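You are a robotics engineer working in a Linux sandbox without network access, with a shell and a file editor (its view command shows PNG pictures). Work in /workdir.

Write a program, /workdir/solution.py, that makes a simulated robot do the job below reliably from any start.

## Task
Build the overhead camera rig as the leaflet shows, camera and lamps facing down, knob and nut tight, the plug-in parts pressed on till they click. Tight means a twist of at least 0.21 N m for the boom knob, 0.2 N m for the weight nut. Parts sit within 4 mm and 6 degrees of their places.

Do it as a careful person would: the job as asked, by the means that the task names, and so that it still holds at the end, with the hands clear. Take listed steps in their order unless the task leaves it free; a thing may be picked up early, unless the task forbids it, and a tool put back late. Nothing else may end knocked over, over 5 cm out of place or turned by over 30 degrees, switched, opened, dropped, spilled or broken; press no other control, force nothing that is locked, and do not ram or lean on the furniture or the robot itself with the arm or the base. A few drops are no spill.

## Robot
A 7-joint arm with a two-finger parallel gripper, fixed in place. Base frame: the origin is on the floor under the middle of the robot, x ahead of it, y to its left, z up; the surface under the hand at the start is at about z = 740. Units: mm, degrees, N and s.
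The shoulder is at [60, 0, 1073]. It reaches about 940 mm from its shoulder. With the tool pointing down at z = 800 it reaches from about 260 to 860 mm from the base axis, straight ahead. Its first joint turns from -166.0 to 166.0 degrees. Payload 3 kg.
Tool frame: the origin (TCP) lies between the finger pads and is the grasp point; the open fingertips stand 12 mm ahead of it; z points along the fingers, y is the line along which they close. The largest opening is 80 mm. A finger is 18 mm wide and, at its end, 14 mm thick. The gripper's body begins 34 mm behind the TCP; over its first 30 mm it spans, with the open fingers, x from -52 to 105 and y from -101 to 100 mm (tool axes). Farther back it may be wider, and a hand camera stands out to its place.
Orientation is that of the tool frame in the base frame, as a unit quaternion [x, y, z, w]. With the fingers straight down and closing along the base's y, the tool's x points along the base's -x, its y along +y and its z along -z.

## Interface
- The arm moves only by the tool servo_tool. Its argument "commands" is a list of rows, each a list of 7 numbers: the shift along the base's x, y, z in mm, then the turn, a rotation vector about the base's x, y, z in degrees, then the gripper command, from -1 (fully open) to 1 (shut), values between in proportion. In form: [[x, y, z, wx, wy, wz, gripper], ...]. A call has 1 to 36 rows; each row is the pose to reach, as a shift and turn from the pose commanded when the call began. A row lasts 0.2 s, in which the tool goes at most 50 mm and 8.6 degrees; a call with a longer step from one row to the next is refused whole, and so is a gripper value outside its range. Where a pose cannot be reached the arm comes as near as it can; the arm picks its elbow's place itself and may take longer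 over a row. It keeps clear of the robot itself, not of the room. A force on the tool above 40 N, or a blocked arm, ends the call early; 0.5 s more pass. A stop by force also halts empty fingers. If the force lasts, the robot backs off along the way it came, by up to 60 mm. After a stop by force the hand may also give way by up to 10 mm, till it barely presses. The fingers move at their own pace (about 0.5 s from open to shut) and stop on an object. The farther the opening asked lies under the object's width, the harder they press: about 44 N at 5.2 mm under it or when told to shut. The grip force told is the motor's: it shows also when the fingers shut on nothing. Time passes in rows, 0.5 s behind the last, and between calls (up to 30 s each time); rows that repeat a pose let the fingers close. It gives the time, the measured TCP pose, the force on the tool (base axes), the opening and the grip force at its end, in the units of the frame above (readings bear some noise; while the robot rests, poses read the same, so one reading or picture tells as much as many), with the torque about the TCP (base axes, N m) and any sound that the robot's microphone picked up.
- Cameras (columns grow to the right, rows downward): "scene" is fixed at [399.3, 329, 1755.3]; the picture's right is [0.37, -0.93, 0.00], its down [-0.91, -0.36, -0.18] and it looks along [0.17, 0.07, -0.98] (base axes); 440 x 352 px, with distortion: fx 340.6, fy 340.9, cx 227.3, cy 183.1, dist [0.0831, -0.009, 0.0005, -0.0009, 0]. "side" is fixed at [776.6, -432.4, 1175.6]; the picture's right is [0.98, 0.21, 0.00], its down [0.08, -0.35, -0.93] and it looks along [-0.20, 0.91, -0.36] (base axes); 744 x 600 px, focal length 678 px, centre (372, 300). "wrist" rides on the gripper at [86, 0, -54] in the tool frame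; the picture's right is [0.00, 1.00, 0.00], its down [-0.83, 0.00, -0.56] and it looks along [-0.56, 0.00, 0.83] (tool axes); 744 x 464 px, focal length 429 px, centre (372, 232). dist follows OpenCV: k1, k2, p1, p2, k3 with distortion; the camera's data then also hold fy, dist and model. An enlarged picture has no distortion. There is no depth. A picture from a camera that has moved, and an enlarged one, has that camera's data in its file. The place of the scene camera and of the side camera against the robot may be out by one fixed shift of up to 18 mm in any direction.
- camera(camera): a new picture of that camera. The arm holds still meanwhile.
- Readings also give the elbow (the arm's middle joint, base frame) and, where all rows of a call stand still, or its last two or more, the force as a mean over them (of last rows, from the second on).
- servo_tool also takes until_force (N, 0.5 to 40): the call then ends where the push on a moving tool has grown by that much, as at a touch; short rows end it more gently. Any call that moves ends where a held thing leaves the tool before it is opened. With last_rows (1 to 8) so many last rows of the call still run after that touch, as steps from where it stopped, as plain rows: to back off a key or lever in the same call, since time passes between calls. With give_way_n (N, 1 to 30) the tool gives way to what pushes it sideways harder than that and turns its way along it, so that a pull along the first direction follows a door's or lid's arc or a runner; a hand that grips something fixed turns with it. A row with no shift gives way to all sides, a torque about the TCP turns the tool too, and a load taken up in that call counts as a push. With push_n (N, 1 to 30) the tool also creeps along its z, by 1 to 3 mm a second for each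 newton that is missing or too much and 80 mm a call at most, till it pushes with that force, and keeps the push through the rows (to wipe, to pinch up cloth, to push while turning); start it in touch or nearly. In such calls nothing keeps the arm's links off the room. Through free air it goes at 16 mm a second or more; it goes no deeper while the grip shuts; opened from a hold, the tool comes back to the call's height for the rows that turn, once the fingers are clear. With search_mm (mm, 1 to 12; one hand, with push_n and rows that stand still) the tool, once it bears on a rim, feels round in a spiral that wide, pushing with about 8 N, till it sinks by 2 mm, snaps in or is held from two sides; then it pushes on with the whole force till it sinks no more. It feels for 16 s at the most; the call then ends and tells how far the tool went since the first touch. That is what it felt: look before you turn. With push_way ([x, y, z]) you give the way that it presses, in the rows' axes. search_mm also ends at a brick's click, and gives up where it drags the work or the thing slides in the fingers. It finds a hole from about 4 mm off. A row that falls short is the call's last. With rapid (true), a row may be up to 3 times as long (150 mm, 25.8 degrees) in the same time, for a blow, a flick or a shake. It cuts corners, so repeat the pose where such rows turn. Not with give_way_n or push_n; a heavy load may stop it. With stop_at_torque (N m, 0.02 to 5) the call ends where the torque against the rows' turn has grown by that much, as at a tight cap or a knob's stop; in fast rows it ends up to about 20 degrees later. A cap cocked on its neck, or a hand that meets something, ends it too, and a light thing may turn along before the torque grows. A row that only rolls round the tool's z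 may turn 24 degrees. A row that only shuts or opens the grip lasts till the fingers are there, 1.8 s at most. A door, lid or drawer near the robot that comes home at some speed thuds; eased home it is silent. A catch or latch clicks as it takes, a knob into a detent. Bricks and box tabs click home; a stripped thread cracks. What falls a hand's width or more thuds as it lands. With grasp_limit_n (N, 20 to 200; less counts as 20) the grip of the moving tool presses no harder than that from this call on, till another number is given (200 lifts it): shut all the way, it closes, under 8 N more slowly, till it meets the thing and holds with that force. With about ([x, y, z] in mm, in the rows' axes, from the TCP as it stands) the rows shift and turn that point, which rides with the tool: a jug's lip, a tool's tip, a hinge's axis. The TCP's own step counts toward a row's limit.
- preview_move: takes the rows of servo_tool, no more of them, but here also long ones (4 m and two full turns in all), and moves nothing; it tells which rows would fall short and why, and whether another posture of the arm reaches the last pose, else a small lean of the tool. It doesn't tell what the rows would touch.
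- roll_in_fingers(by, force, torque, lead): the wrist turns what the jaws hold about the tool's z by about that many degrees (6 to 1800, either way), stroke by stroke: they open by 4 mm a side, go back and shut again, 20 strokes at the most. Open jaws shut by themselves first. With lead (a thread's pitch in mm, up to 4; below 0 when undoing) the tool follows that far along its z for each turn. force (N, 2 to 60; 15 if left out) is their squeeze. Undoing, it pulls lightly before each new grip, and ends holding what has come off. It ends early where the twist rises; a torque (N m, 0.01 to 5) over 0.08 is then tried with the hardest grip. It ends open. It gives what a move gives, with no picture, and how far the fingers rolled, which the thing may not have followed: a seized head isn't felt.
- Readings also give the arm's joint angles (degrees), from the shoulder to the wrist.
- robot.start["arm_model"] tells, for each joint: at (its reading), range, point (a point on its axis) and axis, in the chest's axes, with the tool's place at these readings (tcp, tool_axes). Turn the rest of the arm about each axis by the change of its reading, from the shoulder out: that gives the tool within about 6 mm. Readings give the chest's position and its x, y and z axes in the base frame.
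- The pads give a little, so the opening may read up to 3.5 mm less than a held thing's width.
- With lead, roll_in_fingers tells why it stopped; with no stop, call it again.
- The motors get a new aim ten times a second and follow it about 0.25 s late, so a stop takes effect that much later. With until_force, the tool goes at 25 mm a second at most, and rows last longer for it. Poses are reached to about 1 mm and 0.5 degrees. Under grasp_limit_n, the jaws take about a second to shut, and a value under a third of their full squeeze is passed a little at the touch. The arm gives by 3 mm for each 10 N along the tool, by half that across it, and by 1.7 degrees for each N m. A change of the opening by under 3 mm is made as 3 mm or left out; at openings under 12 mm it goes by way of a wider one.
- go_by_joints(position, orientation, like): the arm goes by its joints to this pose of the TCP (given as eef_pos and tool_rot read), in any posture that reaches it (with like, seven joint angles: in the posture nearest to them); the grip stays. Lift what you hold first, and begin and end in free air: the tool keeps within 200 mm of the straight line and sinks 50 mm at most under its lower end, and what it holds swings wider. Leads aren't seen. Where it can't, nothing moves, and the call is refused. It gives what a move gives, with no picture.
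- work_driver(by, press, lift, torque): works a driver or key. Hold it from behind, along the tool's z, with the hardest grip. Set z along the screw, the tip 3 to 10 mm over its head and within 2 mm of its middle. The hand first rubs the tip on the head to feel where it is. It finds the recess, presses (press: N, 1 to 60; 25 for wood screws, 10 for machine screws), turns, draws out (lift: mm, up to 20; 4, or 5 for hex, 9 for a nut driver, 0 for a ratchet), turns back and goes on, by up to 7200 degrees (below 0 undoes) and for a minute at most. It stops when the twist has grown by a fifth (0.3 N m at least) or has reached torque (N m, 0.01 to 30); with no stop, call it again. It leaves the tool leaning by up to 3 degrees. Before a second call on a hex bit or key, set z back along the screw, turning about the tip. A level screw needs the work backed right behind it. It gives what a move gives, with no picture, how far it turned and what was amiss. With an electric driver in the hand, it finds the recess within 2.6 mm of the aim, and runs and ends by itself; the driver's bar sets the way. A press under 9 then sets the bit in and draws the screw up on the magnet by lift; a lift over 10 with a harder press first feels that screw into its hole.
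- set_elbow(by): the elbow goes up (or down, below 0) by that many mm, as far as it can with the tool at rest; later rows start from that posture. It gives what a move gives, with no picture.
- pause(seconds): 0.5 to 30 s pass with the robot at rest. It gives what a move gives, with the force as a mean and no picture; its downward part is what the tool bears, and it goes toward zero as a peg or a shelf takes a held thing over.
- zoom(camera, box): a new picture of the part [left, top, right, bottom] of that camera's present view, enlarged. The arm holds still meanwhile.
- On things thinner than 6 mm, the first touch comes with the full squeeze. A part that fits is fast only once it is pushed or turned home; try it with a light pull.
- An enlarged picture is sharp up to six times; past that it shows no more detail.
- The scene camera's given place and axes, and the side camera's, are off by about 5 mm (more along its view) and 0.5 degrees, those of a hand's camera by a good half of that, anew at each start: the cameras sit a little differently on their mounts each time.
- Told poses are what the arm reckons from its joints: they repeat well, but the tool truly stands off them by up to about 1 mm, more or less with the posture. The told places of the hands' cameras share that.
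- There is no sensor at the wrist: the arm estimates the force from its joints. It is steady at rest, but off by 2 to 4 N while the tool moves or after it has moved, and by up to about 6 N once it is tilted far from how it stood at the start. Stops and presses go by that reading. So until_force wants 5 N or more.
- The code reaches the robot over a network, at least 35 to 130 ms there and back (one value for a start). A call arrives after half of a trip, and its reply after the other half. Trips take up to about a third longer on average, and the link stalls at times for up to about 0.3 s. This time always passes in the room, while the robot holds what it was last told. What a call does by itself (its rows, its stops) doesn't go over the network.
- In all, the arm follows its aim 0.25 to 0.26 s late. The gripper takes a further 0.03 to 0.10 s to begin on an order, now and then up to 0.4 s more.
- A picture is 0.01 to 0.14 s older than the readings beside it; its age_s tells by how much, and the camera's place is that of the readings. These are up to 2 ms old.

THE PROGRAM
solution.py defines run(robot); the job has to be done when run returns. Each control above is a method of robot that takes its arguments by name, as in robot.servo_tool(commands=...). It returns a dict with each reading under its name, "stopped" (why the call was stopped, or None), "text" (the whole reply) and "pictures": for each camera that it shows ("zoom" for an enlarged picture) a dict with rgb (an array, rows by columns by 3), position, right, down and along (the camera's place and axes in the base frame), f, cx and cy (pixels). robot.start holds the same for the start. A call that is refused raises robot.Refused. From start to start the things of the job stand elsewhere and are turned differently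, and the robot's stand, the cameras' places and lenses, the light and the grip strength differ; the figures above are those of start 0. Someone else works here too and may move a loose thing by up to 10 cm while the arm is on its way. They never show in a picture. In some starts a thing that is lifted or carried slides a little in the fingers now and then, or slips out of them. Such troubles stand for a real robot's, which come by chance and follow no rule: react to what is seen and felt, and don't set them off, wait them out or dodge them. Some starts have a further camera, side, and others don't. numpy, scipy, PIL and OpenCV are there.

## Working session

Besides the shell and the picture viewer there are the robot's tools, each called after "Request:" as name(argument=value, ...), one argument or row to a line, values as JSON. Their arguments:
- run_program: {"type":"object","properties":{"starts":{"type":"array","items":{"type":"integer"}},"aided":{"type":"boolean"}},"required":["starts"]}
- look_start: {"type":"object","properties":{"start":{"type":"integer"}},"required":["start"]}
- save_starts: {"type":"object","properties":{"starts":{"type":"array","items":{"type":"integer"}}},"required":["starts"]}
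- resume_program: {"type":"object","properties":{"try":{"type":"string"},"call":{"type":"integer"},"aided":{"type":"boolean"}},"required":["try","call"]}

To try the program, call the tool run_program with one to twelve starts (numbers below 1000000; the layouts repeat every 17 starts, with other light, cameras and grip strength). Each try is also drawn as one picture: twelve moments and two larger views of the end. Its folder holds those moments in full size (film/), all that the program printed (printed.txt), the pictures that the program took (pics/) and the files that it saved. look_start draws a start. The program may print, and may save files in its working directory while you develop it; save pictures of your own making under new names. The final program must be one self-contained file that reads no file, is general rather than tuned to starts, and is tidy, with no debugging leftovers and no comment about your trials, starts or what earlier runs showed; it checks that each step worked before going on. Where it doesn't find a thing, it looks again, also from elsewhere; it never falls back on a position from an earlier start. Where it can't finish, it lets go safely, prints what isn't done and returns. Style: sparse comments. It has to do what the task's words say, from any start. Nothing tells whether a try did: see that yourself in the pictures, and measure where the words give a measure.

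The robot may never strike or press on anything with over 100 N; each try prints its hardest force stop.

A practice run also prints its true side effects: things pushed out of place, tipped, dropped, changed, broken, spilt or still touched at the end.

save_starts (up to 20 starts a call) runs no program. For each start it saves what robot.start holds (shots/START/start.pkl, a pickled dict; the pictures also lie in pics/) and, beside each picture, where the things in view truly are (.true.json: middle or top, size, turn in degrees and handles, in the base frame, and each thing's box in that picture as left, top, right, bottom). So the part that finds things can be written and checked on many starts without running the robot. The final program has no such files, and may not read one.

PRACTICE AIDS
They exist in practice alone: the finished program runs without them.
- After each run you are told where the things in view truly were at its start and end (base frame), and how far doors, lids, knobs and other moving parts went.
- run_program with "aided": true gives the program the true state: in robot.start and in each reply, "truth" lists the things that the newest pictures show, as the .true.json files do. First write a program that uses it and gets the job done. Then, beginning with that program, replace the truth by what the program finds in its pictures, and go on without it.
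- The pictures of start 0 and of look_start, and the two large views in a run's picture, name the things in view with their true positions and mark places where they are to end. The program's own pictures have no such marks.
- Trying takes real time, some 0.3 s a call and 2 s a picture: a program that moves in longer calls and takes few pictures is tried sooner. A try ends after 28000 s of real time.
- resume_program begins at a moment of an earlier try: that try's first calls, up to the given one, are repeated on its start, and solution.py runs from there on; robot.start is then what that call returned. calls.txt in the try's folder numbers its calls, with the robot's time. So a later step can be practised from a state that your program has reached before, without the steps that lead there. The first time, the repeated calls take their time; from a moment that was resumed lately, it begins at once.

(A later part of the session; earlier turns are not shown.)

View /tmp/m.png

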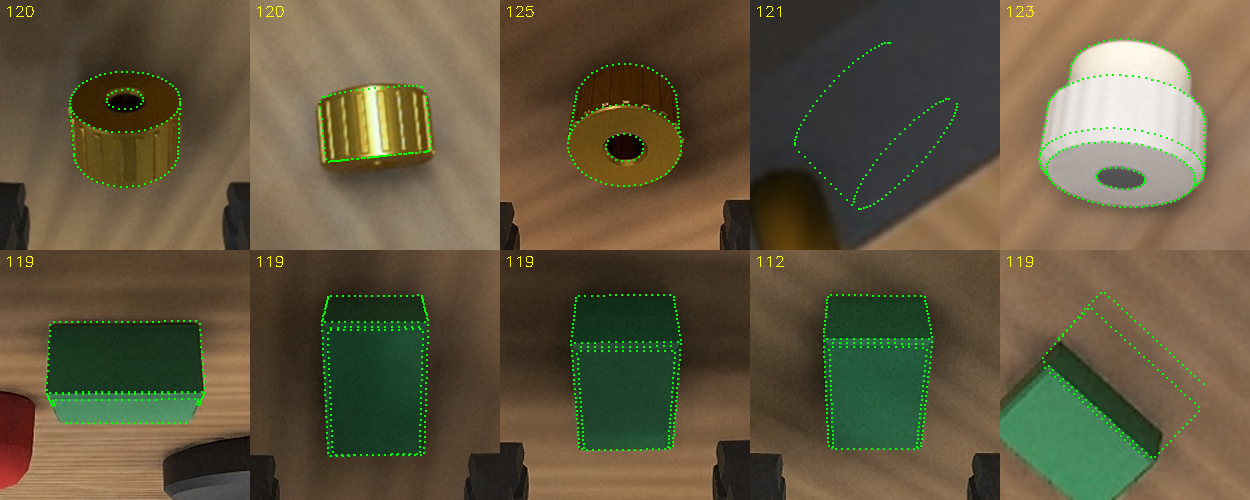

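```bash
cd /workdir && cat build.sh && wc -l dev/*.py
```

```text
cd /workdir/dev; for f in "$@"; do cat $f*.py; done > ../solution.py; python3 -m py_compile ../solution.py
   208 dev/a_geom.py
   147 dev/b_view.py
   105 dev/c_parts.py
    18 dev/crop.py
    74 dev/d_kin.py
    34 dev/dbg.py
    46 dev/dims.py
    96 dev/dry.py
    16 dev/e1.py
    38 dev/e10.py
    30 dev/e2.py
    20 dev/e3.py
    18 dev/e4.py
    39 dev/e5.py
    38 dev/e5h.py
     6 dev/e6.py
    19 dev/e7.py
    26 dev/e8.py
    19 dev/e9.py
    71 dev/e_room.py
    10 dev/env.py
   111 dev/f_arm.py
   143 dev/g_find.py
   127 dev/h_map.py
   334 dev/i_plan.py
   304 dev/j_eyes.py
   596 dev/k_job.py
    32 dev/lay.py
    17 dev/mkworlds.py
    26 dev/resume.py
    26 dev/show.py
    20 dev/stats.py
     4 dev/sub.py
    15 dev/t1.py
    12 dev/t10.py
    30 dev/t11.py
    19 dev/t12.py
    19 dev/t2.py
    75 dev/t3.py
    19 dev/t4.py
    20 dev/t5.py
    11 dev/t6.py
    18 dev/t7.py
    16 dev/t8.py
    16 dev/t9.py
    27 dev/t_ik.py
    19 dev/top.py
    24 dev/why.py
    35 dev/x0.py
    68 dev/x1.py
    19 dev/x_drop.py
    13 dev/x_foam.py
    17 dev/x_torque.py
    29 dev/y_collect.py
    26 dev/z_dev.py
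  3365 total
```

```bash
cd /workdir && cat dev/a_geom.py dev/b_view.py dev/c_parts.py
```

```text
import contextlib
import copy
import dataclasses
import functools
import itertools

import cv2
import numpy as np
from numpy.linalg import inv
from scipy.sparse.csgraph import dijkstra
from scipy.spatial import cKDTree
from scipy.spatial.transform import Rotation

X, Y, Z = np.eye(3)


def unit(v):
    return v / (np.linalg.norm(v, axis=-1, keepdims=True) + 1e-12)


def turn(axis, degrees):
    return cv2.Rodrigues(np.radians(degrees) * np.asarray(axis, float))[0]


def rotvec(R):
    return np.degrees(cv2.Rodrigues(np.ascontiguousarray(R[:3, :3]))[0].ravel())


def pose(p=(0, 0, 0), R=None):
    T = np.eye(4)
    T[:3, 3] = p
    if R is not None:
        T[:3, :3] = R
    return T


def apply(T, P):
    return np.asarray(P, float) @ T[:3, :3].T + T[:3, 3]


def shifted(T, d):
    return pose(T[:3, 3] + d, T[:3, :3])


def nudged(T, d, about):
    """T shifted by d[:3] and turned by the rotation vector d[3:] about a point."""
    R = turn(d[3:], 1)
    return pose(about + d[:3] + R @ (T[:3, 3] - about), R @ T[:3, :3])


def gap(A, B):
    """Distance and angle between two poses."""
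    return np.linalg.norm(A[:3, 3] - B[:3, 3]), np.linalg.norm(rotvec(A[:3, :3] @ B[:3, :3].T))


def between(A, B, s):
    R = turn(rotvec(B[:3, :3] @ A[:3, :3].T), s) @ A[:3, :3]
    return pose(A[:3, 3] + s * (B[:3, 3] - A[:3, 3]), R)


def lean(way):
    """The angle of a direction from the upright."""
    return np.degrees(np.arccos(np.clip(way[..., 2], -1, 1)))


def spins(axis, radians):
    K = np.array([[0, -axis[2], axis[1]], [axis[2], 0, -axis[0]], [-axis[1], axis[0], 0]])
    a = np.asarray(radians)[..., None, None]
    return np.eye(3) + np.sin(a) * K + (1 - np.cos(a)) * (K @ K)


def spread(length, step, least=1):
    n = max(least, int(round(length / step)))
    return (np.arange(n) + 0.5) / n


class Block:
    """A box along its owner's axes."""

    def __init__(self, x, y, z, paint=None, hole=None):
        spans = [s if np.ndim(s) else (-s / 2, s / 2) for s in (x, y, z)]
        self.lo, self.hi = np.array(spans, float).T
        self.paint, self.hole = paint, hole
        self.planes = np.vstack([np.c_[np.eye(3), -self.hi], np.c_[-np.eye(3), self.lo]])
        self.corners = np.array(list(itertools.product(*spans)), float)

    def creases(self, step):
        size, out = self.hi - self.lo, []
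        for a, i, j in itertools.product(range(3), (0, 1), (0, 1)):
            if size[a] > 3:
                u = np.roll([[s, i, j] for s in spread(size[a], step, 2)], a, axis=1)
                out.append(np.c_[self.lo + u * size, np.tile(np.eye(3)[a], (len(u), 1))])
        return np.vstack(out)

    def outline(self, eye, step):
        return np.zeros((0, 6))

    def skin(self, step):
        size, out = self.hi - self.lo, []
        for a, side in itertools.product(range(3), (0, 1)):
            grid = itertools.product([side], spread(size[(a + 1) % 3], step), spread(size[(a + 2) % 3], step))
            u = np.roll(list(grid), a, axis=1)
            out.append(np.c_[self.lo + u * size, np.tile(np.eye(3)[a] * (2 * side - 1), (len(u), 1))])
        return np.vstack(out)


class Rod:
    """An upright cylinder, or a cone if the diameter is a pair."""

    def __init__(self, diameter, z, paint=None, hole=None, at=(0, 0), rims=(0, 1)):
        self.r, self.z = np.broadcast_to(diameter, 2) / 2, np.array(z, float)
        self.at, self.paint, self.hole, self.rims = np.array([*at, 0.0]), paint, hole, rims
        self.slope = (self.r[1] - self.r[0]) / (z[1] - z[0])
        n = self.spokes(np.arange(32) / 32) - self.slope * Z
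        side = np.c_[n, -(n @ (self.at + z[0] * Z)) - self.r[0] * 0.997] / np.hypot(1, self.slope)
        self.planes = np.vstack([side, [0, 0, 1, -z[1]], [0, 0, -1, z[0]]])
        self.corners = np.vstack([self.at + h * Z + r * self.spokes(np.arange(16) / 16) for h, r in zip(z, self.r)])
        self.lo, self.hi = self.corners.min(axis=0), self.corners.max(axis=0)

    @staticmethod
    def spokes(turns):
        a = 2 * np.pi * np.asarray(turns)
        return np.c_[np.cos(a), np.sin(a), 0 * a]

    def creases(self, step):
        out = [np.zeros((0, 6))]
        for i in self.rims:
            d = self.spokes(spread(2 * np.pi * self.r[i], step, 12))
            out.append(np.c_[self.at + self.z[i] * Z + self.r[i] * d, np.cross(Z, d)])
        return np.vstack(out)

    def outline(self, eye, step):
        e, out = eye - self.at, [np.zeros((0, 6))]
        c = (self.r[0] + self.slope * (e[2] - self.z[0])) / max(np.hypot(e[0], e[1]), 1e-6)
        for sign in (-1, 1) if abs(c) < 0.98 else ():
            d = self.spokes([(np.arctan2(e[1], e[0]) + sign * np.arccos(c)) / (2 * np.pi)])
            a, b = self.at + np.outer(self.z, Z) + self.r[:, None] * d
            s = spread(np.linalg.norm(b - a), step)[:, None]
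            out.append(np.c_[a + s * (b - a), np.tile(unit(b - a), (len(s), 1))])
        return np.vstack(out)

    def skin(self, step):
        out = []
        for s in spread(np.hypot(np.ptp(self.z), np.ptp(self.r)), step):
            r, z = np.interp(s, (0, 1), self.r), np.interp(s, (0, 1), self.z)
            d = self.spokes(spread(2 * np.pi * r, step, 6))
            out.append(np.c_[self.at + z * Z + r * d, unit(d - self.slope * Z)])
        for i in (0, 1):
            for r in spread(self.r[i], step) * self.r[i]:
                d = self.spokes(spread(2 * np.pi * r, step, 3))
                out.append(np.c_[self.at + self.z[i] * Z + r * d, np.tile((2 * i - 1) * Z, (len(d), 1))])
        return np.vstack(out)


def depth_in(solid, P):
    return -(P @ solid.planes[:, :3].T + solid.planes[:, 3]).max(axis=1)


def crossing(planes, P, D):
    """The stretch of each ray P + t D that lies within a convex solid."""
    height, rate = P @ planes[:, :3].T + planes[:, 3], D @ planes[:, :3].T
    rate = np.where(np.abs(rate) < 1e-9, 1e-9, rate)
    t = -height / rate
    return np.where(rate < 0, t, 0).max(axis=1).clip(0), np.where(rate > 0, t, 1e6).min(axis=1)


class Shape:
    """A thing made of convex solids, each with one hole at most."""

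    def __init__(self, *solids, step=2.0):
        self.solids, self.step = solids, step
        holes = [s.hole for s in solids if s.hole]
        self.creases = np.vstack([s.creases(step) for s in (*solids, *holes)])
        skins, self.paints = [], []
        for s in solids:
            skin = s.skin(max(4.0, 1.5 * step))
            keep = self.depth(skin[:, :3] + 0.5 * skin[:, 3:]) < 0
            if s.hole:
                keep &= depth_in(s.hole, skin[:, :3]) < -0.5
            skins.append(skin[keep])
            self.paints += [s.paint] * keep.sum()
        self.skin, self.paints = np.vstack(skins), np.array(self.paints)
        cloud = np.vstack([self.creases[:, :3], self.skin[:, :3]])
        self.cloud = cloud[np.unique(np.round(cloud / 4), axis=0, return_index=True)[1]]
        self.corners = np.vstack([s.corners for s in solids])
        lo, hi = self.corners.min(axis=0), self.corners.max(axis=0)
        self.middle, self.size = (lo + hi) / 2, hi - lo
        self.radius = np.linalg.norm(self.corners - self.middle, axis=1).max()

    def hides(self, P, eye, slack=0.4):
        D, far = unit(eye - P), np.linalg.norm(eye - P, axis=1)
        hidden = np.zeros(len(P), bool)
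        for s in self.solids:
            a, b = crossing(s.planes, P, D)
            b = np.minimum(b, far)
            through = b - a
            if s.hole:
                c, d = crossing(s.hole.planes, P, D)
                through -= (np.minimum(b, d) - np.maximum(a, c)).clip(0)
            hidden |= through > slack
        return hidden

    def edges(self, eye):
        E = np.vstack([self.creases] + [s.outline(eye, self.step) for s in self.solids])
        return E[~self.hides(E[:, :3], eye)]

    def depth(self, P):
        return np.max([depth_in(s, P) for s in self.solids], axis=0)


PAINTS = ("black", "grey", "steel", "white", "blue", "green", "orange", "brass", "red", "wood")


def above(x, limit, width):
    return 0.5 + 0.5 * np.tanh((x - limit) / width)


class View:
    """A picture with the tool's pose, the camera's pose on it (x right, y down) and what blocks the sight."""

    def __init__(self, picture, tool, mount, blinds=()):
        self.rgb = np.ascontiguousarray(picture["rgb"], np.uint8)
        self.f, self.centre = picture["f"], np.array([picture["cx"], picture["cy"]]) - 0.5
        self.tool, self.blinds = tool, list(blinds)
        self.tone = cv2.GaussianBlur(np.log(self.rgb.astype(np.float32) + 25), (0, 0), 1.0)
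        self.remount(mount)

    def remount(self, mount):
        self.mount, self.camera = mount, self.tool @ mount
        self.eye = self.camera[:3, 3]

    def at(self, tool):
        """The same view as if the tool stood at another pose."""
        view = copy.copy(self)
        view.tool, view.blinds = tool, [(shape, tool @ inv(self.tool) @ T) for shape, T in self.blinds]
        view.remount(self.mount)
        return view

    def paints(self):
        """How much each pixel looks like each paint; the table top sets the tint and the brightness."""
        r, g, b = np.log(cv2.GaussianBlur(self.rgb.astype(np.float32), (0, 0), 0.8) + 8).transpose(2, 0, 1)
        r, b = r - g, b - g
        wood = (np.abs(r - 0.29) < 0.16) & (np.abs(b + 0.35) < 0.12) & (self.cover(self.blinds) == 0)
        if wood.mean() > 0.03:
            r, b = r - np.median(r[wood]) + 0.27, b - np.median(b[wood]) - 0.345
        g = g - (np.median(g[wood]) if wood.mean() > 0.03 else 4.8)
        plain = above(b - r, -0.4, 0.07) * above(r, -0.27, 0.07) * above(-b, -0.27, 0.07) * above(b, -0.3, 0.07)
        return np.array([
            plain * above(-g, 0.25, 0.2), plain * above(-g, -0.35, 0.2), plain * above(g, -0.6, 0.25),
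            plain * above(g, -0.3, 0.25), above(b, 0.2, 0.08) * above(-r, 0.2, 0.1),
            above(-r, 0.22, 0.08) * above(-b, 0.1, 0.08), above(r, 0.54, 0.07) * above(-b, 0.45, 0.1),
            above(-b, 0.62, 0.08) * above(-r, -0.6, 0.08), above(r, 0.65, 0.1) * above(b, -0.45, 0.1),
            above(-np.hypot(r - 0.28, b + 0.35), -0.17, 0.03)], np.float32)

    def cover(self, items, grow=1):
        """The pixels that these things take up."""
        mask = np.zeros(self.rgb.shape[:2], np.uint8)
        for shape, T in items:
            for solid in shape.solids:
                uv, z = self.project(apply(T, solid.corners))
                if z.min() > 5:
                    cv2.fillConvexPoly(mask, cv2.convexHull(np.round(uv).astype(np.int32)), 1)
        return cv2.dilate(mask, np.ones((2 * grow + 1,) * 2))

    def flatten(self, image, origin, across, along, size):
        """The image as it falls on a plane, which is given by a corner and the steps of its two axes."""
        K = np.array([[self.f, 0, self.centre[0]], [0, self.f, self.centre[1]], [0, 0, 1]])
        H = K @ self.camera[:3, :3].T @ np.c_[across, along, origin - self.eye]
        return cv2.warpPerspective(image, H, size, flags=cv2.INTER_LINEAR | cv2.WARP_INVERSE_MAP)

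    def project(self, P):
        Q = (P - self.eye) @ self.camera[:3, :3]
        z = np.maximum(Q[..., 2], 1.0)
        return self.centre + self.f * Q[..., :2] / z[..., None], z

    def sees(self, P, others=(), border=4):
        uv, z = self.project(P)
        ok = (z > 20) & np.all((uv > border) & (uv < np.array(self.rgb.shape[1::-1]) - border), axis=1)
        ray = unit(P - self.eye)
        for shape, T in (*self.blinds, *others):
            to = apply(T, shape.middle) - self.eye
            near = np.flatnonzero(ok & (to @ to - (ray @ to) ** 2 < (shape.radius + 2) ** 2))
            if len(near):
                ok[near] = ~shape.hides(apply(inv(T), P[near]), apply(inv(T), self.eye))
        return ok

    def edges(self, shape, T, others=()):
        """Points of the shape's visible edges, and the normals of their planes of sight."""
        E = shape.edges(apply(inv(T), self.eye))
        P = apply(T, E[:, :3])
        N = np.cross(unit(P - self.eye), E[:, 3:] @ T[:3, :3].T)
        ok = (np.linalg.norm(N, axis=1) > 0.3) & self.sees(P, others)
        return P[ok], unit(N[ok])

    def steps(self, P, N, reach):
        """Where, in mm along N, the picture has sharp steps near each point, and how clear they are."""
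        uv, z = self.project(P)
        n = self.project(P + 0.1 * N)[0] - uv
        t = unit(self.project(P + 0.1 * unit(np.cross(N, P - self.eye)))[0] - uv)
        across = np.c_[-t[:, 1], t[:, 0]]
        scale = 10 * np.sum(n * across, axis=1)
        half = int(reach * np.median(np.abs(scale))) + 7
        k = np.arange(-half, half + 1)
        profile = 0
        for side in np.linspace(-1, 1, 5) * min(3, 2 * np.median(np.abs(scale))):
            at = ((uv + side * t)[:, None] + k[None, :, None] * across[:, None]).astype(np.float32)
            profile += cv2.remap(self.tone, at[..., 0], at[..., 1], cv2.INTER_LINEAR, None, cv2.BORDER_REPLICATE)
        slope = np.gradient(profile / 5, axis=1)
        sharp = np.linalg.norm(slope - 0.7 * cv2.blur(slope, (11, 1)), axis=2)
        a, b, c = sharp[:, :-2], sharp[:, 1:-1], sharp[:, 2:]
        peak = (b >= a) & (b > c) & (b >= 0.35 * cv2.dilate(b, np.ones((1, 11))))
        fine = np.clip(0.5 * (a - c) / np.minimum(a - 2 * b + c, -1e-6), -0.5, 0.5)
        clear = peak * b ** 2 / (b ** 2 + 0.02 ** 2)
        best = np.argsort(-clear, axis=1)[:, :8]
        offset = (k[1:-1] + fine) / scale[:, None]
        return np.take_along_axis(offset, best, 1), np.take_along_axis(clear, best, 1)


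def sightings(items, views, reach, others=(), within=None):
    """Edge points of the items in all views, with their normals and the picture's steps near them."""
    found = [(np.zeros((0, 3)), np.zeros((0, 3)), np.zeros((0, 8)), np.zeros((0, 8)))]
    for view, item in itertools.product(views, items):
        P, N = view.edges(*item, [*others, *(i for i in items if i is not item)])
        if within:
            near = np.linalg.norm(P - within[0], axis=1) < within[1]
            P, N = P[near], N[near]
        if len(P) > 2:
            found.append((P, N, *view.steps(P, N, reach)))
    return [np.vstack(column) for column in zip(*found)]


def fit(items, views, slack, others=(), sigmas=(1.5, 0.7, 0.35), axes=np.eye(3), within=None):
    """The rigid motion that lays the items on the pictures' edges, and the share of edges that agree.

    slack holds the expected error along and about the axes; within, a point and a radius, limits the edges used.
    """
    basis = np.kron(np.eye(2), axes) * np.asarray(slack, float)
    about = within[0] if within else apply(items[0][1], items[0][0].middle)
    D, x, score = np.eye(4), np.zeros(6), 0.0
    for sigma in sigmas:
        P, N, offset, clear = sightings([(s, D @ T) for s, T in items], views, 2.5 * sigma, others, within)
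        if len(P) < 12:
            return np.eye(4), 0.0
        J = np.c_[N, np.radians(np.cross(P - apply(D, about), N))] @ basis
        dx = np.zeros(6)
        for _ in range(10):
            vote = clear * np.exp(-0.5 * ((offset - (J @ dx)[:, None]) / sigma) ** 2)
            total = vote.sum(axis=1)
            weighted = J.T * total / (total + 0.3) * 0.25 / sigma ** 2
            aim = (vote * offset).sum(axis=1) / (total + 1e-9)
            dx = np.linalg.solve(weighted @ J + np.eye(6), weighted @ aim - x)
        x = x + dx
        D, score = nudged(np.eye(4), basis @ x, about), vote.max(axis=1).mean()
    return D, score


def boom_shape():
    solids = [
        Rod(30, (0, 13.6), "grey", at=(-70, 0)),
        Rod(7.8, (13.6, 55), at=(-70, 0)),
        Block((-59, -16), 19.8, (0, 13.6), "grey"),
        Block(32, 32, (0, 19.6), "grey", Block(13.5, 13.5, (-0.01, 19.61))),
        Block((16, 101), 19.8, (0, 13.6), "grey"),
        Rod(5.5, (13.6, 24.2), at=(62, 0)),
        Block((101, 169), 51.4, (0, 3.8), "grey", Rod(35, (-0.01, 3.81), at=(135, 0))),
        Block((101, 169), 51.4, (3.8, 13.5), "grey", Block((104.2, 165.8), 45.4, (3.79, 13.51))),
    ]
    for side in (-1, 1):
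        at = (135, 62 * side)
        solids.append(Rod(42.7, (0, 11.5), "grey", Rod(33.2, (-0.01, 11.51), at=at), at=at))
        solids.append(Block((127, 143), sorted((25.7 * side, 42 * side)), (0, 11), "grey"))
    return Shape(*solids, step=2.5)


def blind(diameter, depth):
    return Rod(diameter, (-0.01, depth), rims=(0,))


class Kind:
    """A sort of part.

    symmetry: equal turns about z (0: round). tilts: the turns (axis, degrees) in which it can rest.
    grips: the closing axis, the width along it, and the spans of the faces along the other two axes.
    skirt: the height that the fingers must keep above at its seat.
    """

    def __init__(self, name, shape, symmetry, paint, tilts, grips, skirt=2.0, joint="loose", soft=False):
        self.name, self.shape, self.symmetry, self.paint = name, shape, symmetry, paint
        self.grips, self.skirt, self.joint, self.soft = grips, skirt, joint, soft
        self.rests = [self.resting(turn(*tilt)) for tilt in tilts]
        self.core = shape.skin[shape.paints == paint, :3].mean(axis=0)

    def resting(self, R, floor=0.0):
        """The pose in which it lies on a floor, turned by R, with its middle over the origin."""
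        return pose(np.r_[-(R @ self.shape.middle)[:2], floor - (self.shape.corners @ R[2]).min()], R)

    def as_laid_out(self, T):
        return abs(T[2, 2] - self.rests[0][2, 2]) < 0.01

    def teeters(self, rest):
        """Poses from which it settles into a way of resting when it is let go."""
        axes = [axis for axis in (X, Y)[not self.symmetry:] if abs(axis @ rest[:3, 2]) < 0.5]
        pairs = ([self.resting(turn(axis, share * angle) @ rest[:3, :3]) for share in (1, 1.6)]
                 for angle in (15, -15, 22, -22) for axis in axes)
        return [T for T, further in pairs if (apply(further, self.shape.middle) - apply(T, self.shape.middle))[2] > 0]

    def settled(self, T):
        """The pose, set level if it is within a few degrees of a way of resting."""
        ups = np.array([(rest @ S)[2, :3] for rest in self.rests for S in self.alike(2)]) @ T[:3, :3].T
        tilt = np.degrees(np.cross(ups[ups[:, 2].argmax()], Z))
        return nudged(T, np.r_[0, 0, 0, tilt], apply(T, self.shape.middle)) if np.linalg.norm(tilt) < 5 else T

    def alike(self, step=15):
        return [pose(R=turn(Z, a)) for a in np.arange(0, 360, 360 / self.symmetry if self.symmetry else step)]


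UP, SIDE, FLANK, OVER = (Z, 0), (Y, 90), (X, 90), (X, 180)
AXIS = (0, 0)

BASE = Kind("base", Shape(
    Rod(130, (0, 15.7), "black"), Rod((130, 122.2), (15.7, 20), "black", rims=(1,)),
    Block(18, 18, (20, 40.6), "steel"), step=2.5),
    4, "black", [UP], [(1, 18, (-8, 8), (22, 40))])
THICK = Kind("thick pole", Shape(
    Block(27, 27, (0, 85), "blue", Block(18.6, 18.6, (-0.01, 23))), Block(15.2, 15.2, (85, 104), "steel")),
    4, "blue", [SIDE, UP], [(1, 27, (-12, 12), (25, 84))], joint="snap")
THIN = Kind("thin pole", Shape(
    Block(23, 23, (0, 79.7), "steel", Block(15.8, 15.8, (-0.01, 21))), Block(13, 13, (79.7, 98.3), "steel"),
    Rod(8, (98.3, 111.8), "steel")),
    4, "steel", [UP, SIDE], [(1, 23, (-10, 10), (25, 79))], joint="snap")
BOOM = Kind("boom", boom_shape(), 1, "grey", [UP], [
    (1, 32, (-15, 15), (1, 19)), (1, 20, (27, 90), (1, 13)), (1, 20, (-46, -27), (1, 13))])
KNOB = Kind("boom knob", Shape(Rod(33, (0, 17), "orange", blind(9, 14)), step=1.5),
            0, "orange", [UP, OVER, SIDE], [(1, 33, AXIS, (1, 17)), (2, 18, (-10, 10), (-10, 10))], 3, "screw")
WEIGHT = Kind("counterweight", Shape(
    Rod(39.8, (0, 8.8), "steel", Rod(9.3, (-0.01, 8.81))),
    Rod((39.8, 38.4), (8.8, 10), "steel", Rod((9.3, 11.4), (8.79, 10.01), rims=(1,)), rims=(1,)), step=1.5),
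    0, "steel", [UP, SIDE], [(1, 40, AXIS, (0, 10)), (2, 10, (-14, 14), (-14, 14))], 1.5)
NUT = Kind("weight nut", Shape(Rod(27, (0, 15.9), "brass", blind(9, 13)), step=1.5),
           0, "brass", [UP, OVER, SIDE], [(1, 27, AXIS, (1, 16)), (2, 17, (-8, 8), (-8, 8))], 3, "screw")
CAMERA = Kind("camera", Shape(
    Rod(31, (0, 13), "black"), Block(58, 41.2, (13, 37.3), "black"),
    Block(41.9, 29.6, (37.3, 42), "black", Block(36.7, 24.6, (38, 42.01)))),
    2, "black", [UP, OVER, FLANK, SIDE], [(1, 43, (-24, 24), (14, 37)), (0, 59, (-17, 17), (14, 37))], 24.5)
BATTERY = Kind("battery", Shape(
    Block(36, 24, (0, 17.6), "green"), Block(33.4, 21.4, (17.6, 19), "green"), step=1.5),
    2, "green", [UP, OVER, FLANK, SIDE], [(1, 24, (-17, 17), (1, 17)), (0, 36, (-11, 11), (1, 17))], 7, "snap")
LAMP = Kind("lamp", Shape(
    Rod(31.6, (0, 13.7), "white"), Rod(40.2, (13.7, 27.7), "white"),
    Rod((40.2, 36.2), (27.7, 30), "white", rims=(1,)), Rod(12, (30, 30.2), rims=(1,)), step=1.5),
    0, "white", [UP, OVER, SIDE, (Y, 72.6)], [(1, 40, AXIS, (14, 28)), (2, 30, (-10, 10), (-10, 10))], 16)
MICROPHONE = Kind("microphone", Shape(
    Rod(19.7, (0, 30), "black", blind(6.5, 12)), Rod(14, (30, 45.5), "steel"),
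    Rod((14, 10), (45.5, 47.6), "steel", rims=(1,)), step=1.5),
    0, "black", [SIDE, UP], [(1, 20, AXIS, (1, 29)), (2, 48, (-4, 4), (-4, 4))], joint="snap")
WINDSHIELD = Kind("windshield", Shape(
    Rod(28, (0, 17.5), "red", blind(15, 17)), Rod((28, 25.2), (17.5, 24.4), "red", rims=()),
    Rod((25.2, 13.2), (24.4, 30), "red", rims=()), step=1.5),
    0, "red", [UP, SIDE], [(1, 28, AXIS, (1, 19))], joint="snap", soft=True)
```

```bash
cd /workdir && cat dev/d_kin.py dev/e_room.py dev/f_arm.py dev/g_find.py
```

```text
UPPER, FORE, PALM = np.array([[82.5, 0, 316], [-82.5, 0, 384], [-88, 0, 207]])
FORE_BALLS = np.array([[0, 75, 0, 58], [0, 85, -80, 45], [0, 45, -160, 55], [0, 0, -240, 65], [0, 0, -350, 90]])
PALM_BALLS = np.array([[0, -25, 0, 60], [-45, -10, 0, 60], [-88, 0, 0, 58], [-88, 0, 60, 50]])
DOWN = np.diag([-1.0, 1.0, -1.0])


class Chain:
    """The arm's kinematics."""

    def __init__(self, start):
        model = start["arm_model"]
        self.shoulder = np.add(start["chest position"], model["point"][0])
        self.low, self.high = np.array(model["range"], float).T

    def forward(self, q):
        """The tool's pose, and balls (x, y, z, radius) that fill the forearm and the wrist."""
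        r = [turn(axis, a) for axis, a in zip((Z, Y, Z, Y, Z, Y, Z), q)]
        upper = r[0] @ r[1] @ r[2]
        fore = upper @ r[3] @ r[4]
        palm = fore @ r[5]
        wrist = self.shoulder + upper @ (UPPER + r[3] @ FORE)
        balls = np.vstack([FORE_BALLS[:, :3] @ fore.T, PALM_BALLS[:, :3] @ palm.T]) + wrist
        return pose(wrist + palm @ PALM, palm @ r[6]), np.c_[balls, np.r_[FORE_BALLS[:, 3], PALM_BALLS[:, 3]]]

    def solutions(self, T):
        q7 = np.radians(np.arange(self.low[6] + 1, self.high[6], 2.5))
        palm = T[:3, :3] @ spins(Z, -q7)
        wrist = T[:3, 3] - self.shoulder - palm @ PALM
        a, b = np.linalg.norm(UPPER), np.linalg.norm(FORE)
        bend = (np.sum(wrist ** 2, axis=1) - a * a - b * b) / (2 * a * b)
        ok = np.abs(bend) < 1
        q7, palm, wrist = q7[ok], palm[ok], wrist[ok]
        q4 = np.arccos(bend[ok]) + np.arccos(UPPER @ FORE / (a * b))
        s4, s6 = spins(Y, -q4) @ UPPER + FORE, np.einsum("nij,ni->nj", palm, wrist)
        rise = s4[:, 2] / np.hypot(s6[:, 0], s6[:, 2])
        out = []
        for sign in (-1, 1):
            q6 = sign * np.arccos(rise.clip(-1, 1)) - np.arctan2(s6[:, 0], s6[:, 2])
            s5 = np.einsum("nij,nj->ni", spins(Y, q6), s6)
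            q5 = np.arctan2(s4[:, 1], s4[:, 0]) - np.arctan2(s5[:, 1], s5[:, 0])
            upper = palm @ spins(Y, -q6) @ spins(Z, -q5) @ spins(Y, -q4)
            for s in (-1, 1):
                q1 = np.arctan2(s * upper[:, 1, 2], s * upper[:, 0, 2])
                q3 = np.arctan2(s * upper[:, 2, 1], -s * upper[:, 2, 0])
                q = np.c_[q1, s * np.arccos(upper[:, 2, 2].clip(-1, 1)), q3, q4, q5, q6, q7]
                out.append(q[np.abs(rise) < 1])
        q = (np.degrees(np.vstack(out)) - self.low) % 360 + self.low
        return q[np.all(q < self.high, axis=1)]

    def strain(self, q):
        """How awkward postures are; above 10 they are too near a limit."""
        room = np.minimum(q - self.low, self.high - q)
        room[..., 3] = np.minimum(room[..., 3], q[..., 3] - 27)
        return np.sum((1 - room / 35).clip(0) ** 3, axis=-1) * 25 + (q[..., 2] / 45) ** 2 + (q[..., 4] / 70) ** 2

    def posture(self, T, near=None, within=15):
        """The easiest joint angles for a pose, or those nearest to given ones, and their strain."""
        q = self.solutions(T)
        if not len(q):
            return None, np.inf
        strain = self.strain(q)
        best = np.argmin(strain if near is None else strain + np.sum((q - near) ** 2, axis=1) / within ** 2)
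        return q[best], strain[best]

    def postures(self, T):
        """Workable postures for a pose, with the elbow in different places, the easiest first."""
        q = self.solutions(T)
        strain = self.strain(q) if len(q) else np.zeros(0)
        while len(q) and strain.min() < 11:
            best = q[strain.argmin()]
            yield best, strain.min()
            strain[np.abs(q[:, 6] - best[6]) < 14] = np.inf


EYE = np.array([86.0, 0, -54])
BODY = [
    [(-22, 22), (-102, 102), (-60, -34)], [(-31, 31), (-102, 102), (-100, -60)],
    [(-52, -30), (-17, 17), (-93, -51)], [(70, 105), (-14, 14), (-77, -38)], [(30, 75), (-6, 6), (-100, -62)],
    [(-45, 45), (-100, 100), (-135, -100)], [(-45, 45), (-45, 45), (-160, -135)]]


class Hull:
    """Boxes (spans along x, y, z) that move together, each with the distance it has to keep."""

    def __init__(self, boxes, margins):
        self.lo, self.hi = np.array(boxes, np.float32).transpose(2, 0, 1)[..., None]
        self.margins = np.broadcast_to(np.float32(margins), len(boxes))
        self.corners = np.array([corner for box in boxes for corner in itertools.product(*box)], float)

    def spare(self, P, extra=0):
        """The least room beyond the margins, up to 15 mm, from points in the hull's own frame."""
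        P = np.ascontiguousarray(P.T, np.float32)
        near = np.all((P > self.lo.min(axis=0) - 25) & (P < self.hi.max(axis=0) + 25), axis=0)
        out = np.maximum(np.maximum(self.lo - P[:, near], P[:, near] - self.hi), 0)
        room = (np.sqrt(np.sum(out * out, axis=1)) - self.margins[:, None]).min(axis=0)
        return float((room - np.broadcast_to(extra, len(near))[near]).min(initial=15))

    def above(self, plane):
        """The least room beyond the margins from planes in the hull's own frame."""
        return (plane[..., :3] @ self.corners.T + plane[..., 3:] - np.repeat(self.margins, 8)).min(axis=-1)


def finger_boxes(opening, grow=0):
    return [[(-9.5 - grow, 9.5 + grow), sorted((s * opening / 2, s * (opening / 2 + thick + grow))), z]
            for s in (-1, 1) for thick, z in ((14, (-9, 12 + grow)), (26, (-34, -9)))]


@functools.cache
def hand(opening):
    return Hull(finger_boxes(opening) + BODY, [1.4] * 4 + [4, 4, 5, 6, 6, 8, 8])


@functools.cache
def fingers(opening):
    return Shape(*(Block(*box) for box in finger_boxes(opening, 1.2)), step=30)


@functools.cache
def hull_of(shape):
    return Hull([list(zip(s.lo, s.hi)) for s in shape.solids], 2.0)


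class Room:
    """What the arm has to keep clear of: points with an extra margin each, and planes."""

    def __init__(self, things, fixtures, planes):
        clouds = [np.c_[apply(T, shape.cloud), np.zeros(len(shape.cloud))] for shape, T in things]
        points = np.vstack([*clouds, *fixtures, [0, 0, 0, 0]])
        self.tree, self.extra, self.planes = cKDTree(points[:, :3]), points[:, 3], np.array(planes)
        self.points = np.float32([*points.T[:3], np.ones(len(points))])

    def spare(self, hull, T):
        return min(hull.spare((np.float32(inv(T)[:3]) @ self.points).T, self.extra), hull.above(self.planes @ T).min())

    def spare_round(self, balls):
        far = np.minimum(self.tree.query(balls[:, :3], distance_upper_bound=140)[0],
                         (balls[:, :3] @ self.planes[:, :3].T + self.planes[:, 3]).min(axis=1))
        return (far - balls[:, 3]).min() - 10

    def spare_for(self, tool, balls, opening, load=None):
        """The room left round the arm, the hand and what it holds."""
        room = min(self.spare_round(balls), self.spare(hand(round(opening)), tool))
        return min(room, self.spare(hull_of(load.kind.shape), tool @ inv(load.hold))) if load else room


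class Trouble(Exception):
    """A step did not go as planned."""


class NoWay(Trouble):
    """A move was not begun."""


class NoPlan(Trouble):
    """No move is known that would help."""


@dataclasses.dataclass
class Load:
    """A held part; hold is the tool's pose in the part's frame."""

    kind: Kind
    hold: np.ndarray
    width: float
    astray: bool = False


def camera_of(picture):
    axes = np.c_[picture["right"], picture["down"], picture["along"]]
    return pose(picture["position"], Rotation.from_matrix(axes).as_matrix())


class Arm:
    """The robot's controls, in absolute poses."""

    def __init__(self, robot):
        self.robot, self.chain, self.load, self.sounds = robot, Chain(robot.start), None, ""
        self.note(robot.start)
        self.grip = float(np.clip(1 - self.opening / 40, -1, 1))
        self.mount = self.told_mount = inv(self.tool) @ camera_of(robot.start["pictures"]["wrist"])

    def note(self, reply):
        self.tool = pose(reply["eef_pos"], Rotation.from_quat(reply["tool_rot"]).as_matrix())
        self.q, self.opening, self.squeeze = np.array(reply["joint angles"]), reply["opening"], reply["finger_force"]
        self.force, self.stopped = np.array(reply.get("mean force", reply["contact_force"])), reply.get("stopped")
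        self.sounds += str(reply.get("heard", ""))

    def call(self, control, **arguments):
        try:
            self.note(getattr(self.robot, control)(**arguments))
        except self.robot.Refused as refusal:
            raise Trouble(f"{control} was refused: {refusal}") from None
        if self.load and (self.opening < self.load.width - 9 or self.squeeze < 1):
            name, self.load = self.load.kind.name, None
            raise Trouble(f"the {name} slipped out of the fingers")

    def shift(self, by=(0, 0, 0), rows=3, **options):
        self.call("servo_tool", commands=[[*map(float, by), 0, 0, 0, self.grip]] * rows, **options)

    def follow(self, poses, **options):
        """Go through the poses, one a row; only a call with options may be stopped."""
        while poses:
            turned = np.array([gap(self.tool, T)[1] for T in poses[:34]] + [180])
            count = max(1, np.argmax(turned > 150))
            now, poses = poses[:count], poses[count:]
            rows = [[*(T[:3, 3] - self.tool[:3, 3]), *rotvec(T @ inv(self.tool)), self.grip] for T in now]
            self.call("servo_tool", commands=np.array(rows + rows[-1:] * 2).tolist(), **options)
            if self.stopped and options:
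                return
            if self.stopped:
                raise Trouble(f"the arm was stopped: {self.stopped}")

    def line(self, T, step=20.0, **options):
        far, angle = gap(self.tool, T)
        n = int(max(far / step, angle / min(6, step))) + 1
        self.follow([between(self.tool, T, (k + 1) / n) for k in range(n)], **options)

    def reach(self, T, step=20.0):
        """A straight move that ends right on the pose."""
        for _ in range(3):
            self.line(T, step)
            far, angle = gap(self.tool, T)
            if far < 0.25 and angle < 0.3:
                return
        if far > 1.5 or angle > 1.5:
            raise Trouble("the arm does not reach its aim")

    def swing(self, q, speed):
        """Go to a posture along a straight line in the joints, starting and ending gently."""
        for n in itertools.count(2):
            shares = np.arange(n + 1) / n
            shares = 0.4 * shares + 0.3 * (1 - np.cos(np.pi * shares))
            poses = [self.chain.forward(self.q + s * (q - self.q))[0] for s in shares]
            if np.all(np.array([gap(*pair) for pair in zip(poses, poses[1:])]) / speed < (42, 7.5)):
                return self.follow(poses[1:])

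    def repose(self, q):
        """Bring the elbow to a posture, the tool staying where it is."""
        quaternion = Rotation.from_matrix(self.tool[:3, :3]).as_quat()
        self.call("go_by_joints", position=self.tool[:3, 3].tolist(), orientation=quaternion.tolist(), like=q.tolist())

    def open(self, opening):
        self.load, self.grip = None, float(np.clip(1 - opening / 40, -1, 1))
        if abs(self.opening - opening) > 1 or self.grip == 1:
            self.shift()

    def roll(self, by, lead, torque):
        self.call("roll_in_fingers", by=by, force=30, torque=torque, lead=lead)
        self.grip = float(np.clip(1 - self.opening / 40, -1, 1))

    def look(self):
        picture = self.robot.camera(camera="wrist")["pictures"]["wrist"]
        tool = camera_of(picture) @ inv(self.told_mount)
        return View(picture, tool, self.mount, [(fingers(round(self.opening)), tool)])


def match(kind, T, layers):
    """How well the paints agree with a part at a pose."""
    shape = kind.shape
    P, N = apply(T, shape.skin[:, :3]), shape.skin[:, 3:] @ T[:3, :3].T
    telling = shape.paints.astype(bool) & (N[:, 2] > np.where(shape.paints == "steel", 0.6, -0.5))
    P, N, paint = P[telling], N[telling], [PAINTS.index(p) for p in shape.paints[telling]]
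    hits, seen = 0, 0.03 * len(P)
    for view, free in layers:
        u, v = np.round(view.project(P)[0]).astype(int).clip(0, np.array(free.shape[::-1]) - 1).T
        weight = np.sum(N * unit(view.eye - P), axis=1).clip(0) * free[v, u]
        hits, seen = hits + weight @ view.paints[paint, v, u], seen + weight.sum()
    return hits / seen


def uncovered(views, items):
    """Each view with the pixels that are not hidden by or given to these things."""
    layers = []
    for view in views:
        free = 1 - view.cover([*view.blinds, *items]).astype(np.float32)
        free[[0, -1]] = free[:, [0, -1]] = 0
        layers.append((view, free))
    return layers


def seeds(kind, rest, layers, centre, count):
    """Spots (x, y, yaw in radians) where the part's paint shows in a patch of its outline."""
    shape, cell, size = kind.shape, 3.0, 400
    tall = np.ptp(shape.corners @ rest[2, :3]) > 80
    shown = shape.skin[:, 3:] @ rest[2, :3] > (0.6 if kind.paint == "steel" or tall else -0.5)
    P = apply(rest, shape.skin[shown & (shape.paints == kind.paint), :3])
    corner = np.r_[centre[:2] - cell * size / 2, P[:, 2].mean()]
    plane = corner, cell * X, cell * Y, (size, size)
    hits = sum(v.flatten(v.paints[PAINTS.index(kind.paint)] * free, *plane) for v, free in layers)
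    share = hits / (0.2 + sum(v.flatten(free, *plane) for v, free in layers))
    half, scores = int(shape.radius / cell) + 8, []
    oblong = kind.symmetry == 1 or abs(rest[2, 2]) < 0.7
    yaws = np.radians(np.arange(0, 360, 3 if kind.symmetry == 1 else 15) if oblong else [0])
    for yaw in yaws:
        patch = np.zeros((2 * half + 1,) * 2, np.float32)
        i, j = np.round((P @ spins(Z, yaw).T)[:, :2] / cell).astype(int).T + half
        patch[j, i] = 1
        patch = cv2.morphologyEx(patch, cv2.MORPH_CLOSE, np.ones((3, 3)))
        ring = cv2.dilate(patch, np.ones((11, 11))) - cv2.dilate(patch, np.ones((3, 3)))
        scores.append(cv2.filter2D(share, -1, patch / patch.sum() - 0.8 * ring / ring.sum()))
    peak, best = np.max(scores, axis=0), np.argmax(scores, axis=0)
    j, i = np.nonzero((peak >= cv2.dilate(peak, np.ones((11, 11)))) & (peak > 0.08))
    return np.c_[corner[:2] + cell * np.c_[i, j], yaws[best[j, i]]][np.argsort(-peak[j, i])[:count]]


def placed(rest, spot):
    return pose((spot[0], spot[1], 0), spins(Z, spot[2])) @ rest


def polish(kind, T, views, others, sigmas, swings=(0,)):
    """The best fit of a resting part, tried from several turns about the upright."""
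    tries = []
    for swing in swings:
        start = nudged(T, np.array([0, 0, 0, 0, 0, swing]), apply(T, kind.core))
        D, score = fit([(kind.shape, start)], views, (5, 5, 0.2, 0.05, 0.05, 8), others, sigmas)
        tries.append((score, D @ start))
    return max(tries, key=lambda t: t[0])


def swings(kind, T):
    if kind.symmetry == 1:
        return (0,)
    if abs(T[2, 2]) < 0.7:
        return (0, 180, 12, -12, 192, 168) if kind.shape.size[2] > 45 else range(0, 360, 20)
    return range(0, 360 // kind.symmetry, 15) if kind.symmetry else (0,)


def on_ground(kind, T, layers, ground):
    """The share of a paint in a ring round a part."""
    middle = apply(T, kind.shape.middle)
    reach = np.linalg.norm((apply(T, kind.shape.corners) - middle)[:, :2], axis=1).max() + 9
    P = middle * (1, 1, 0) + reach * Rod.spokes(spread(1, 0.025)) + Z * apply(T, kind.shape.corners)[:, 2].min()
    hits, seen = 0, 1
    for view, free in layers:
        u, v = np.round(view.project(P)[0]).astype(int).clip(0, np.array(free.shape[::-1]) - 1).T
        weight = free[v, u] * (1 - view.cover([(kind.shape, T)]))[v, u]
        hits, seen = hits + weight @ view.paints[PAINTS.index(ground), v, u], seen + weight.sum()
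    return hits / seen


def sight(kind, rests, views, others, centre, count=4, ground="wood"):
    """Possible poses of a part in the views, each after a mark for how well edges and paints agree."""
    layers, found = uncovered(views, others), []
    for rest in rests:
        starts = (placed(rest, spot) for spot in seeds(kind, rest, layers, centre, 30))
        likely = (T for T in starts if match(kind, T, layers) > 0.25 and on_ground(kind, T, layers, ground) > 0.3)
        for start in itertools.islice(likely, count):
            edge, T = polish(kind, start, views, others, (4, 2, 1), swings(kind, start))
            found.append((edge * np.sqrt(match(kind, T, layers)), T))
    return found


def evidence(kind, T, views, others):
    """How many more of a part's edge points are borne out by the views than not."""
    offset, clear = sightings([(kind.shape, T)], views, 1, others)[2:]
    return np.sum((clear * np.exp(-0.5 * (offset / 0.3) ** 2)).max(axis=1, initial=0) - 0.3)


def bore_shows(kind, T, views, others):
    """Above 0 if the dark bore of a knob or nut is at the end where the pose has it."""
    ring, vote = Rod.spokes(spread(12, 1)), 0
    for view, (z, sign) in itertools.product(views, ((0, 1), (kind.shape.size[2], -1))):
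        P = apply(T, np.vstack([1.5 * ring, 8.5 * ring]) + (z - 0.3 * sign) * Z)
        facing = sign * T[:3, 2] @ unit(P[0] - view.eye)
        if facing > 0.25 and view.sees(P, others).all():
            u, v = np.round(view.project(P)[0]).astype(int).T
            inner, outer = np.median(view.tone[v, u].mean(axis=1).reshape(2, -1), axis=1)
            vote += sign * facing * np.clip(outer - inner - 0.15, -0.2, 0.2)
    return vote


def attitude(kind, guess, views, others):
    """The pose of a part that may lie in any way near a guess, and the share of its edges that agree."""
    shape, layers = kind.shape, uncovered(views, others)
    middle, slack = apply(guess, shape.middle), (4, 4, 4, 12, 12, 12)
    turns = [turn(Z, yaw) @ rest[:3, :3] for rest in kind.rests for yaw in range(0, 360, 20)]
    turns += list(Rotation.random(300 if kind.symmetry else 80, 0).as_matrix())
    poses = [guess] + [pose(middle - R @ shape.middle, R) for R in turns]
    for sigmas, keep in (((4, 2), 24), ((2, 1, 0.5), 6)):
        fits = [(*fit([(shape, T)], views, slack, others, sigmas), T) for T in poses]
        poses = [D @ T for D, _, T in sorted(fits, key=lambda f: -f[1])[:keep]]
    flips = [nudged(np.eye(4), np.r_[0, 0, 0, 180 * axis], shape.size[2] / 2 * Z) for axis in (0 * X, X)]
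    found = []
    for T in (kind.settled(T @ flip) for T in poses for flip in flips):
        D, edge = fit([(shape, T)], views, (1, 1, 1, 0.1, 0.1, 2), others, (1, 0.5, 0.3))
        bore = bore_shows(kind, D @ T, views, others) if kind.joint == "screw" else 0
        mark = evidence(kind, D @ T, views, others) * (0.5 + match(kind, D @ T, layers)) * (1 + 0.4 * np.sign(bore))
        found.append((mark, D @ T, edge))
    DEV["found"] = found  # DEV
    return max(found, key=lambda f: f[0])[1:]


def nearest_alike(kind, T, like):
    """Among the poses that look the same as T, the one turned least from another."""
    M = T[:3, :3].T @ like[:3, :3]
    angle, step = np.degrees(np.arctan2(M[1, 0] - M[0, 1], M[0, 0] + M[1, 1])), 360 / (kind.symmetry or 3600)
    return T @ pose(R=turn(Z, step * round(angle / step)))
```

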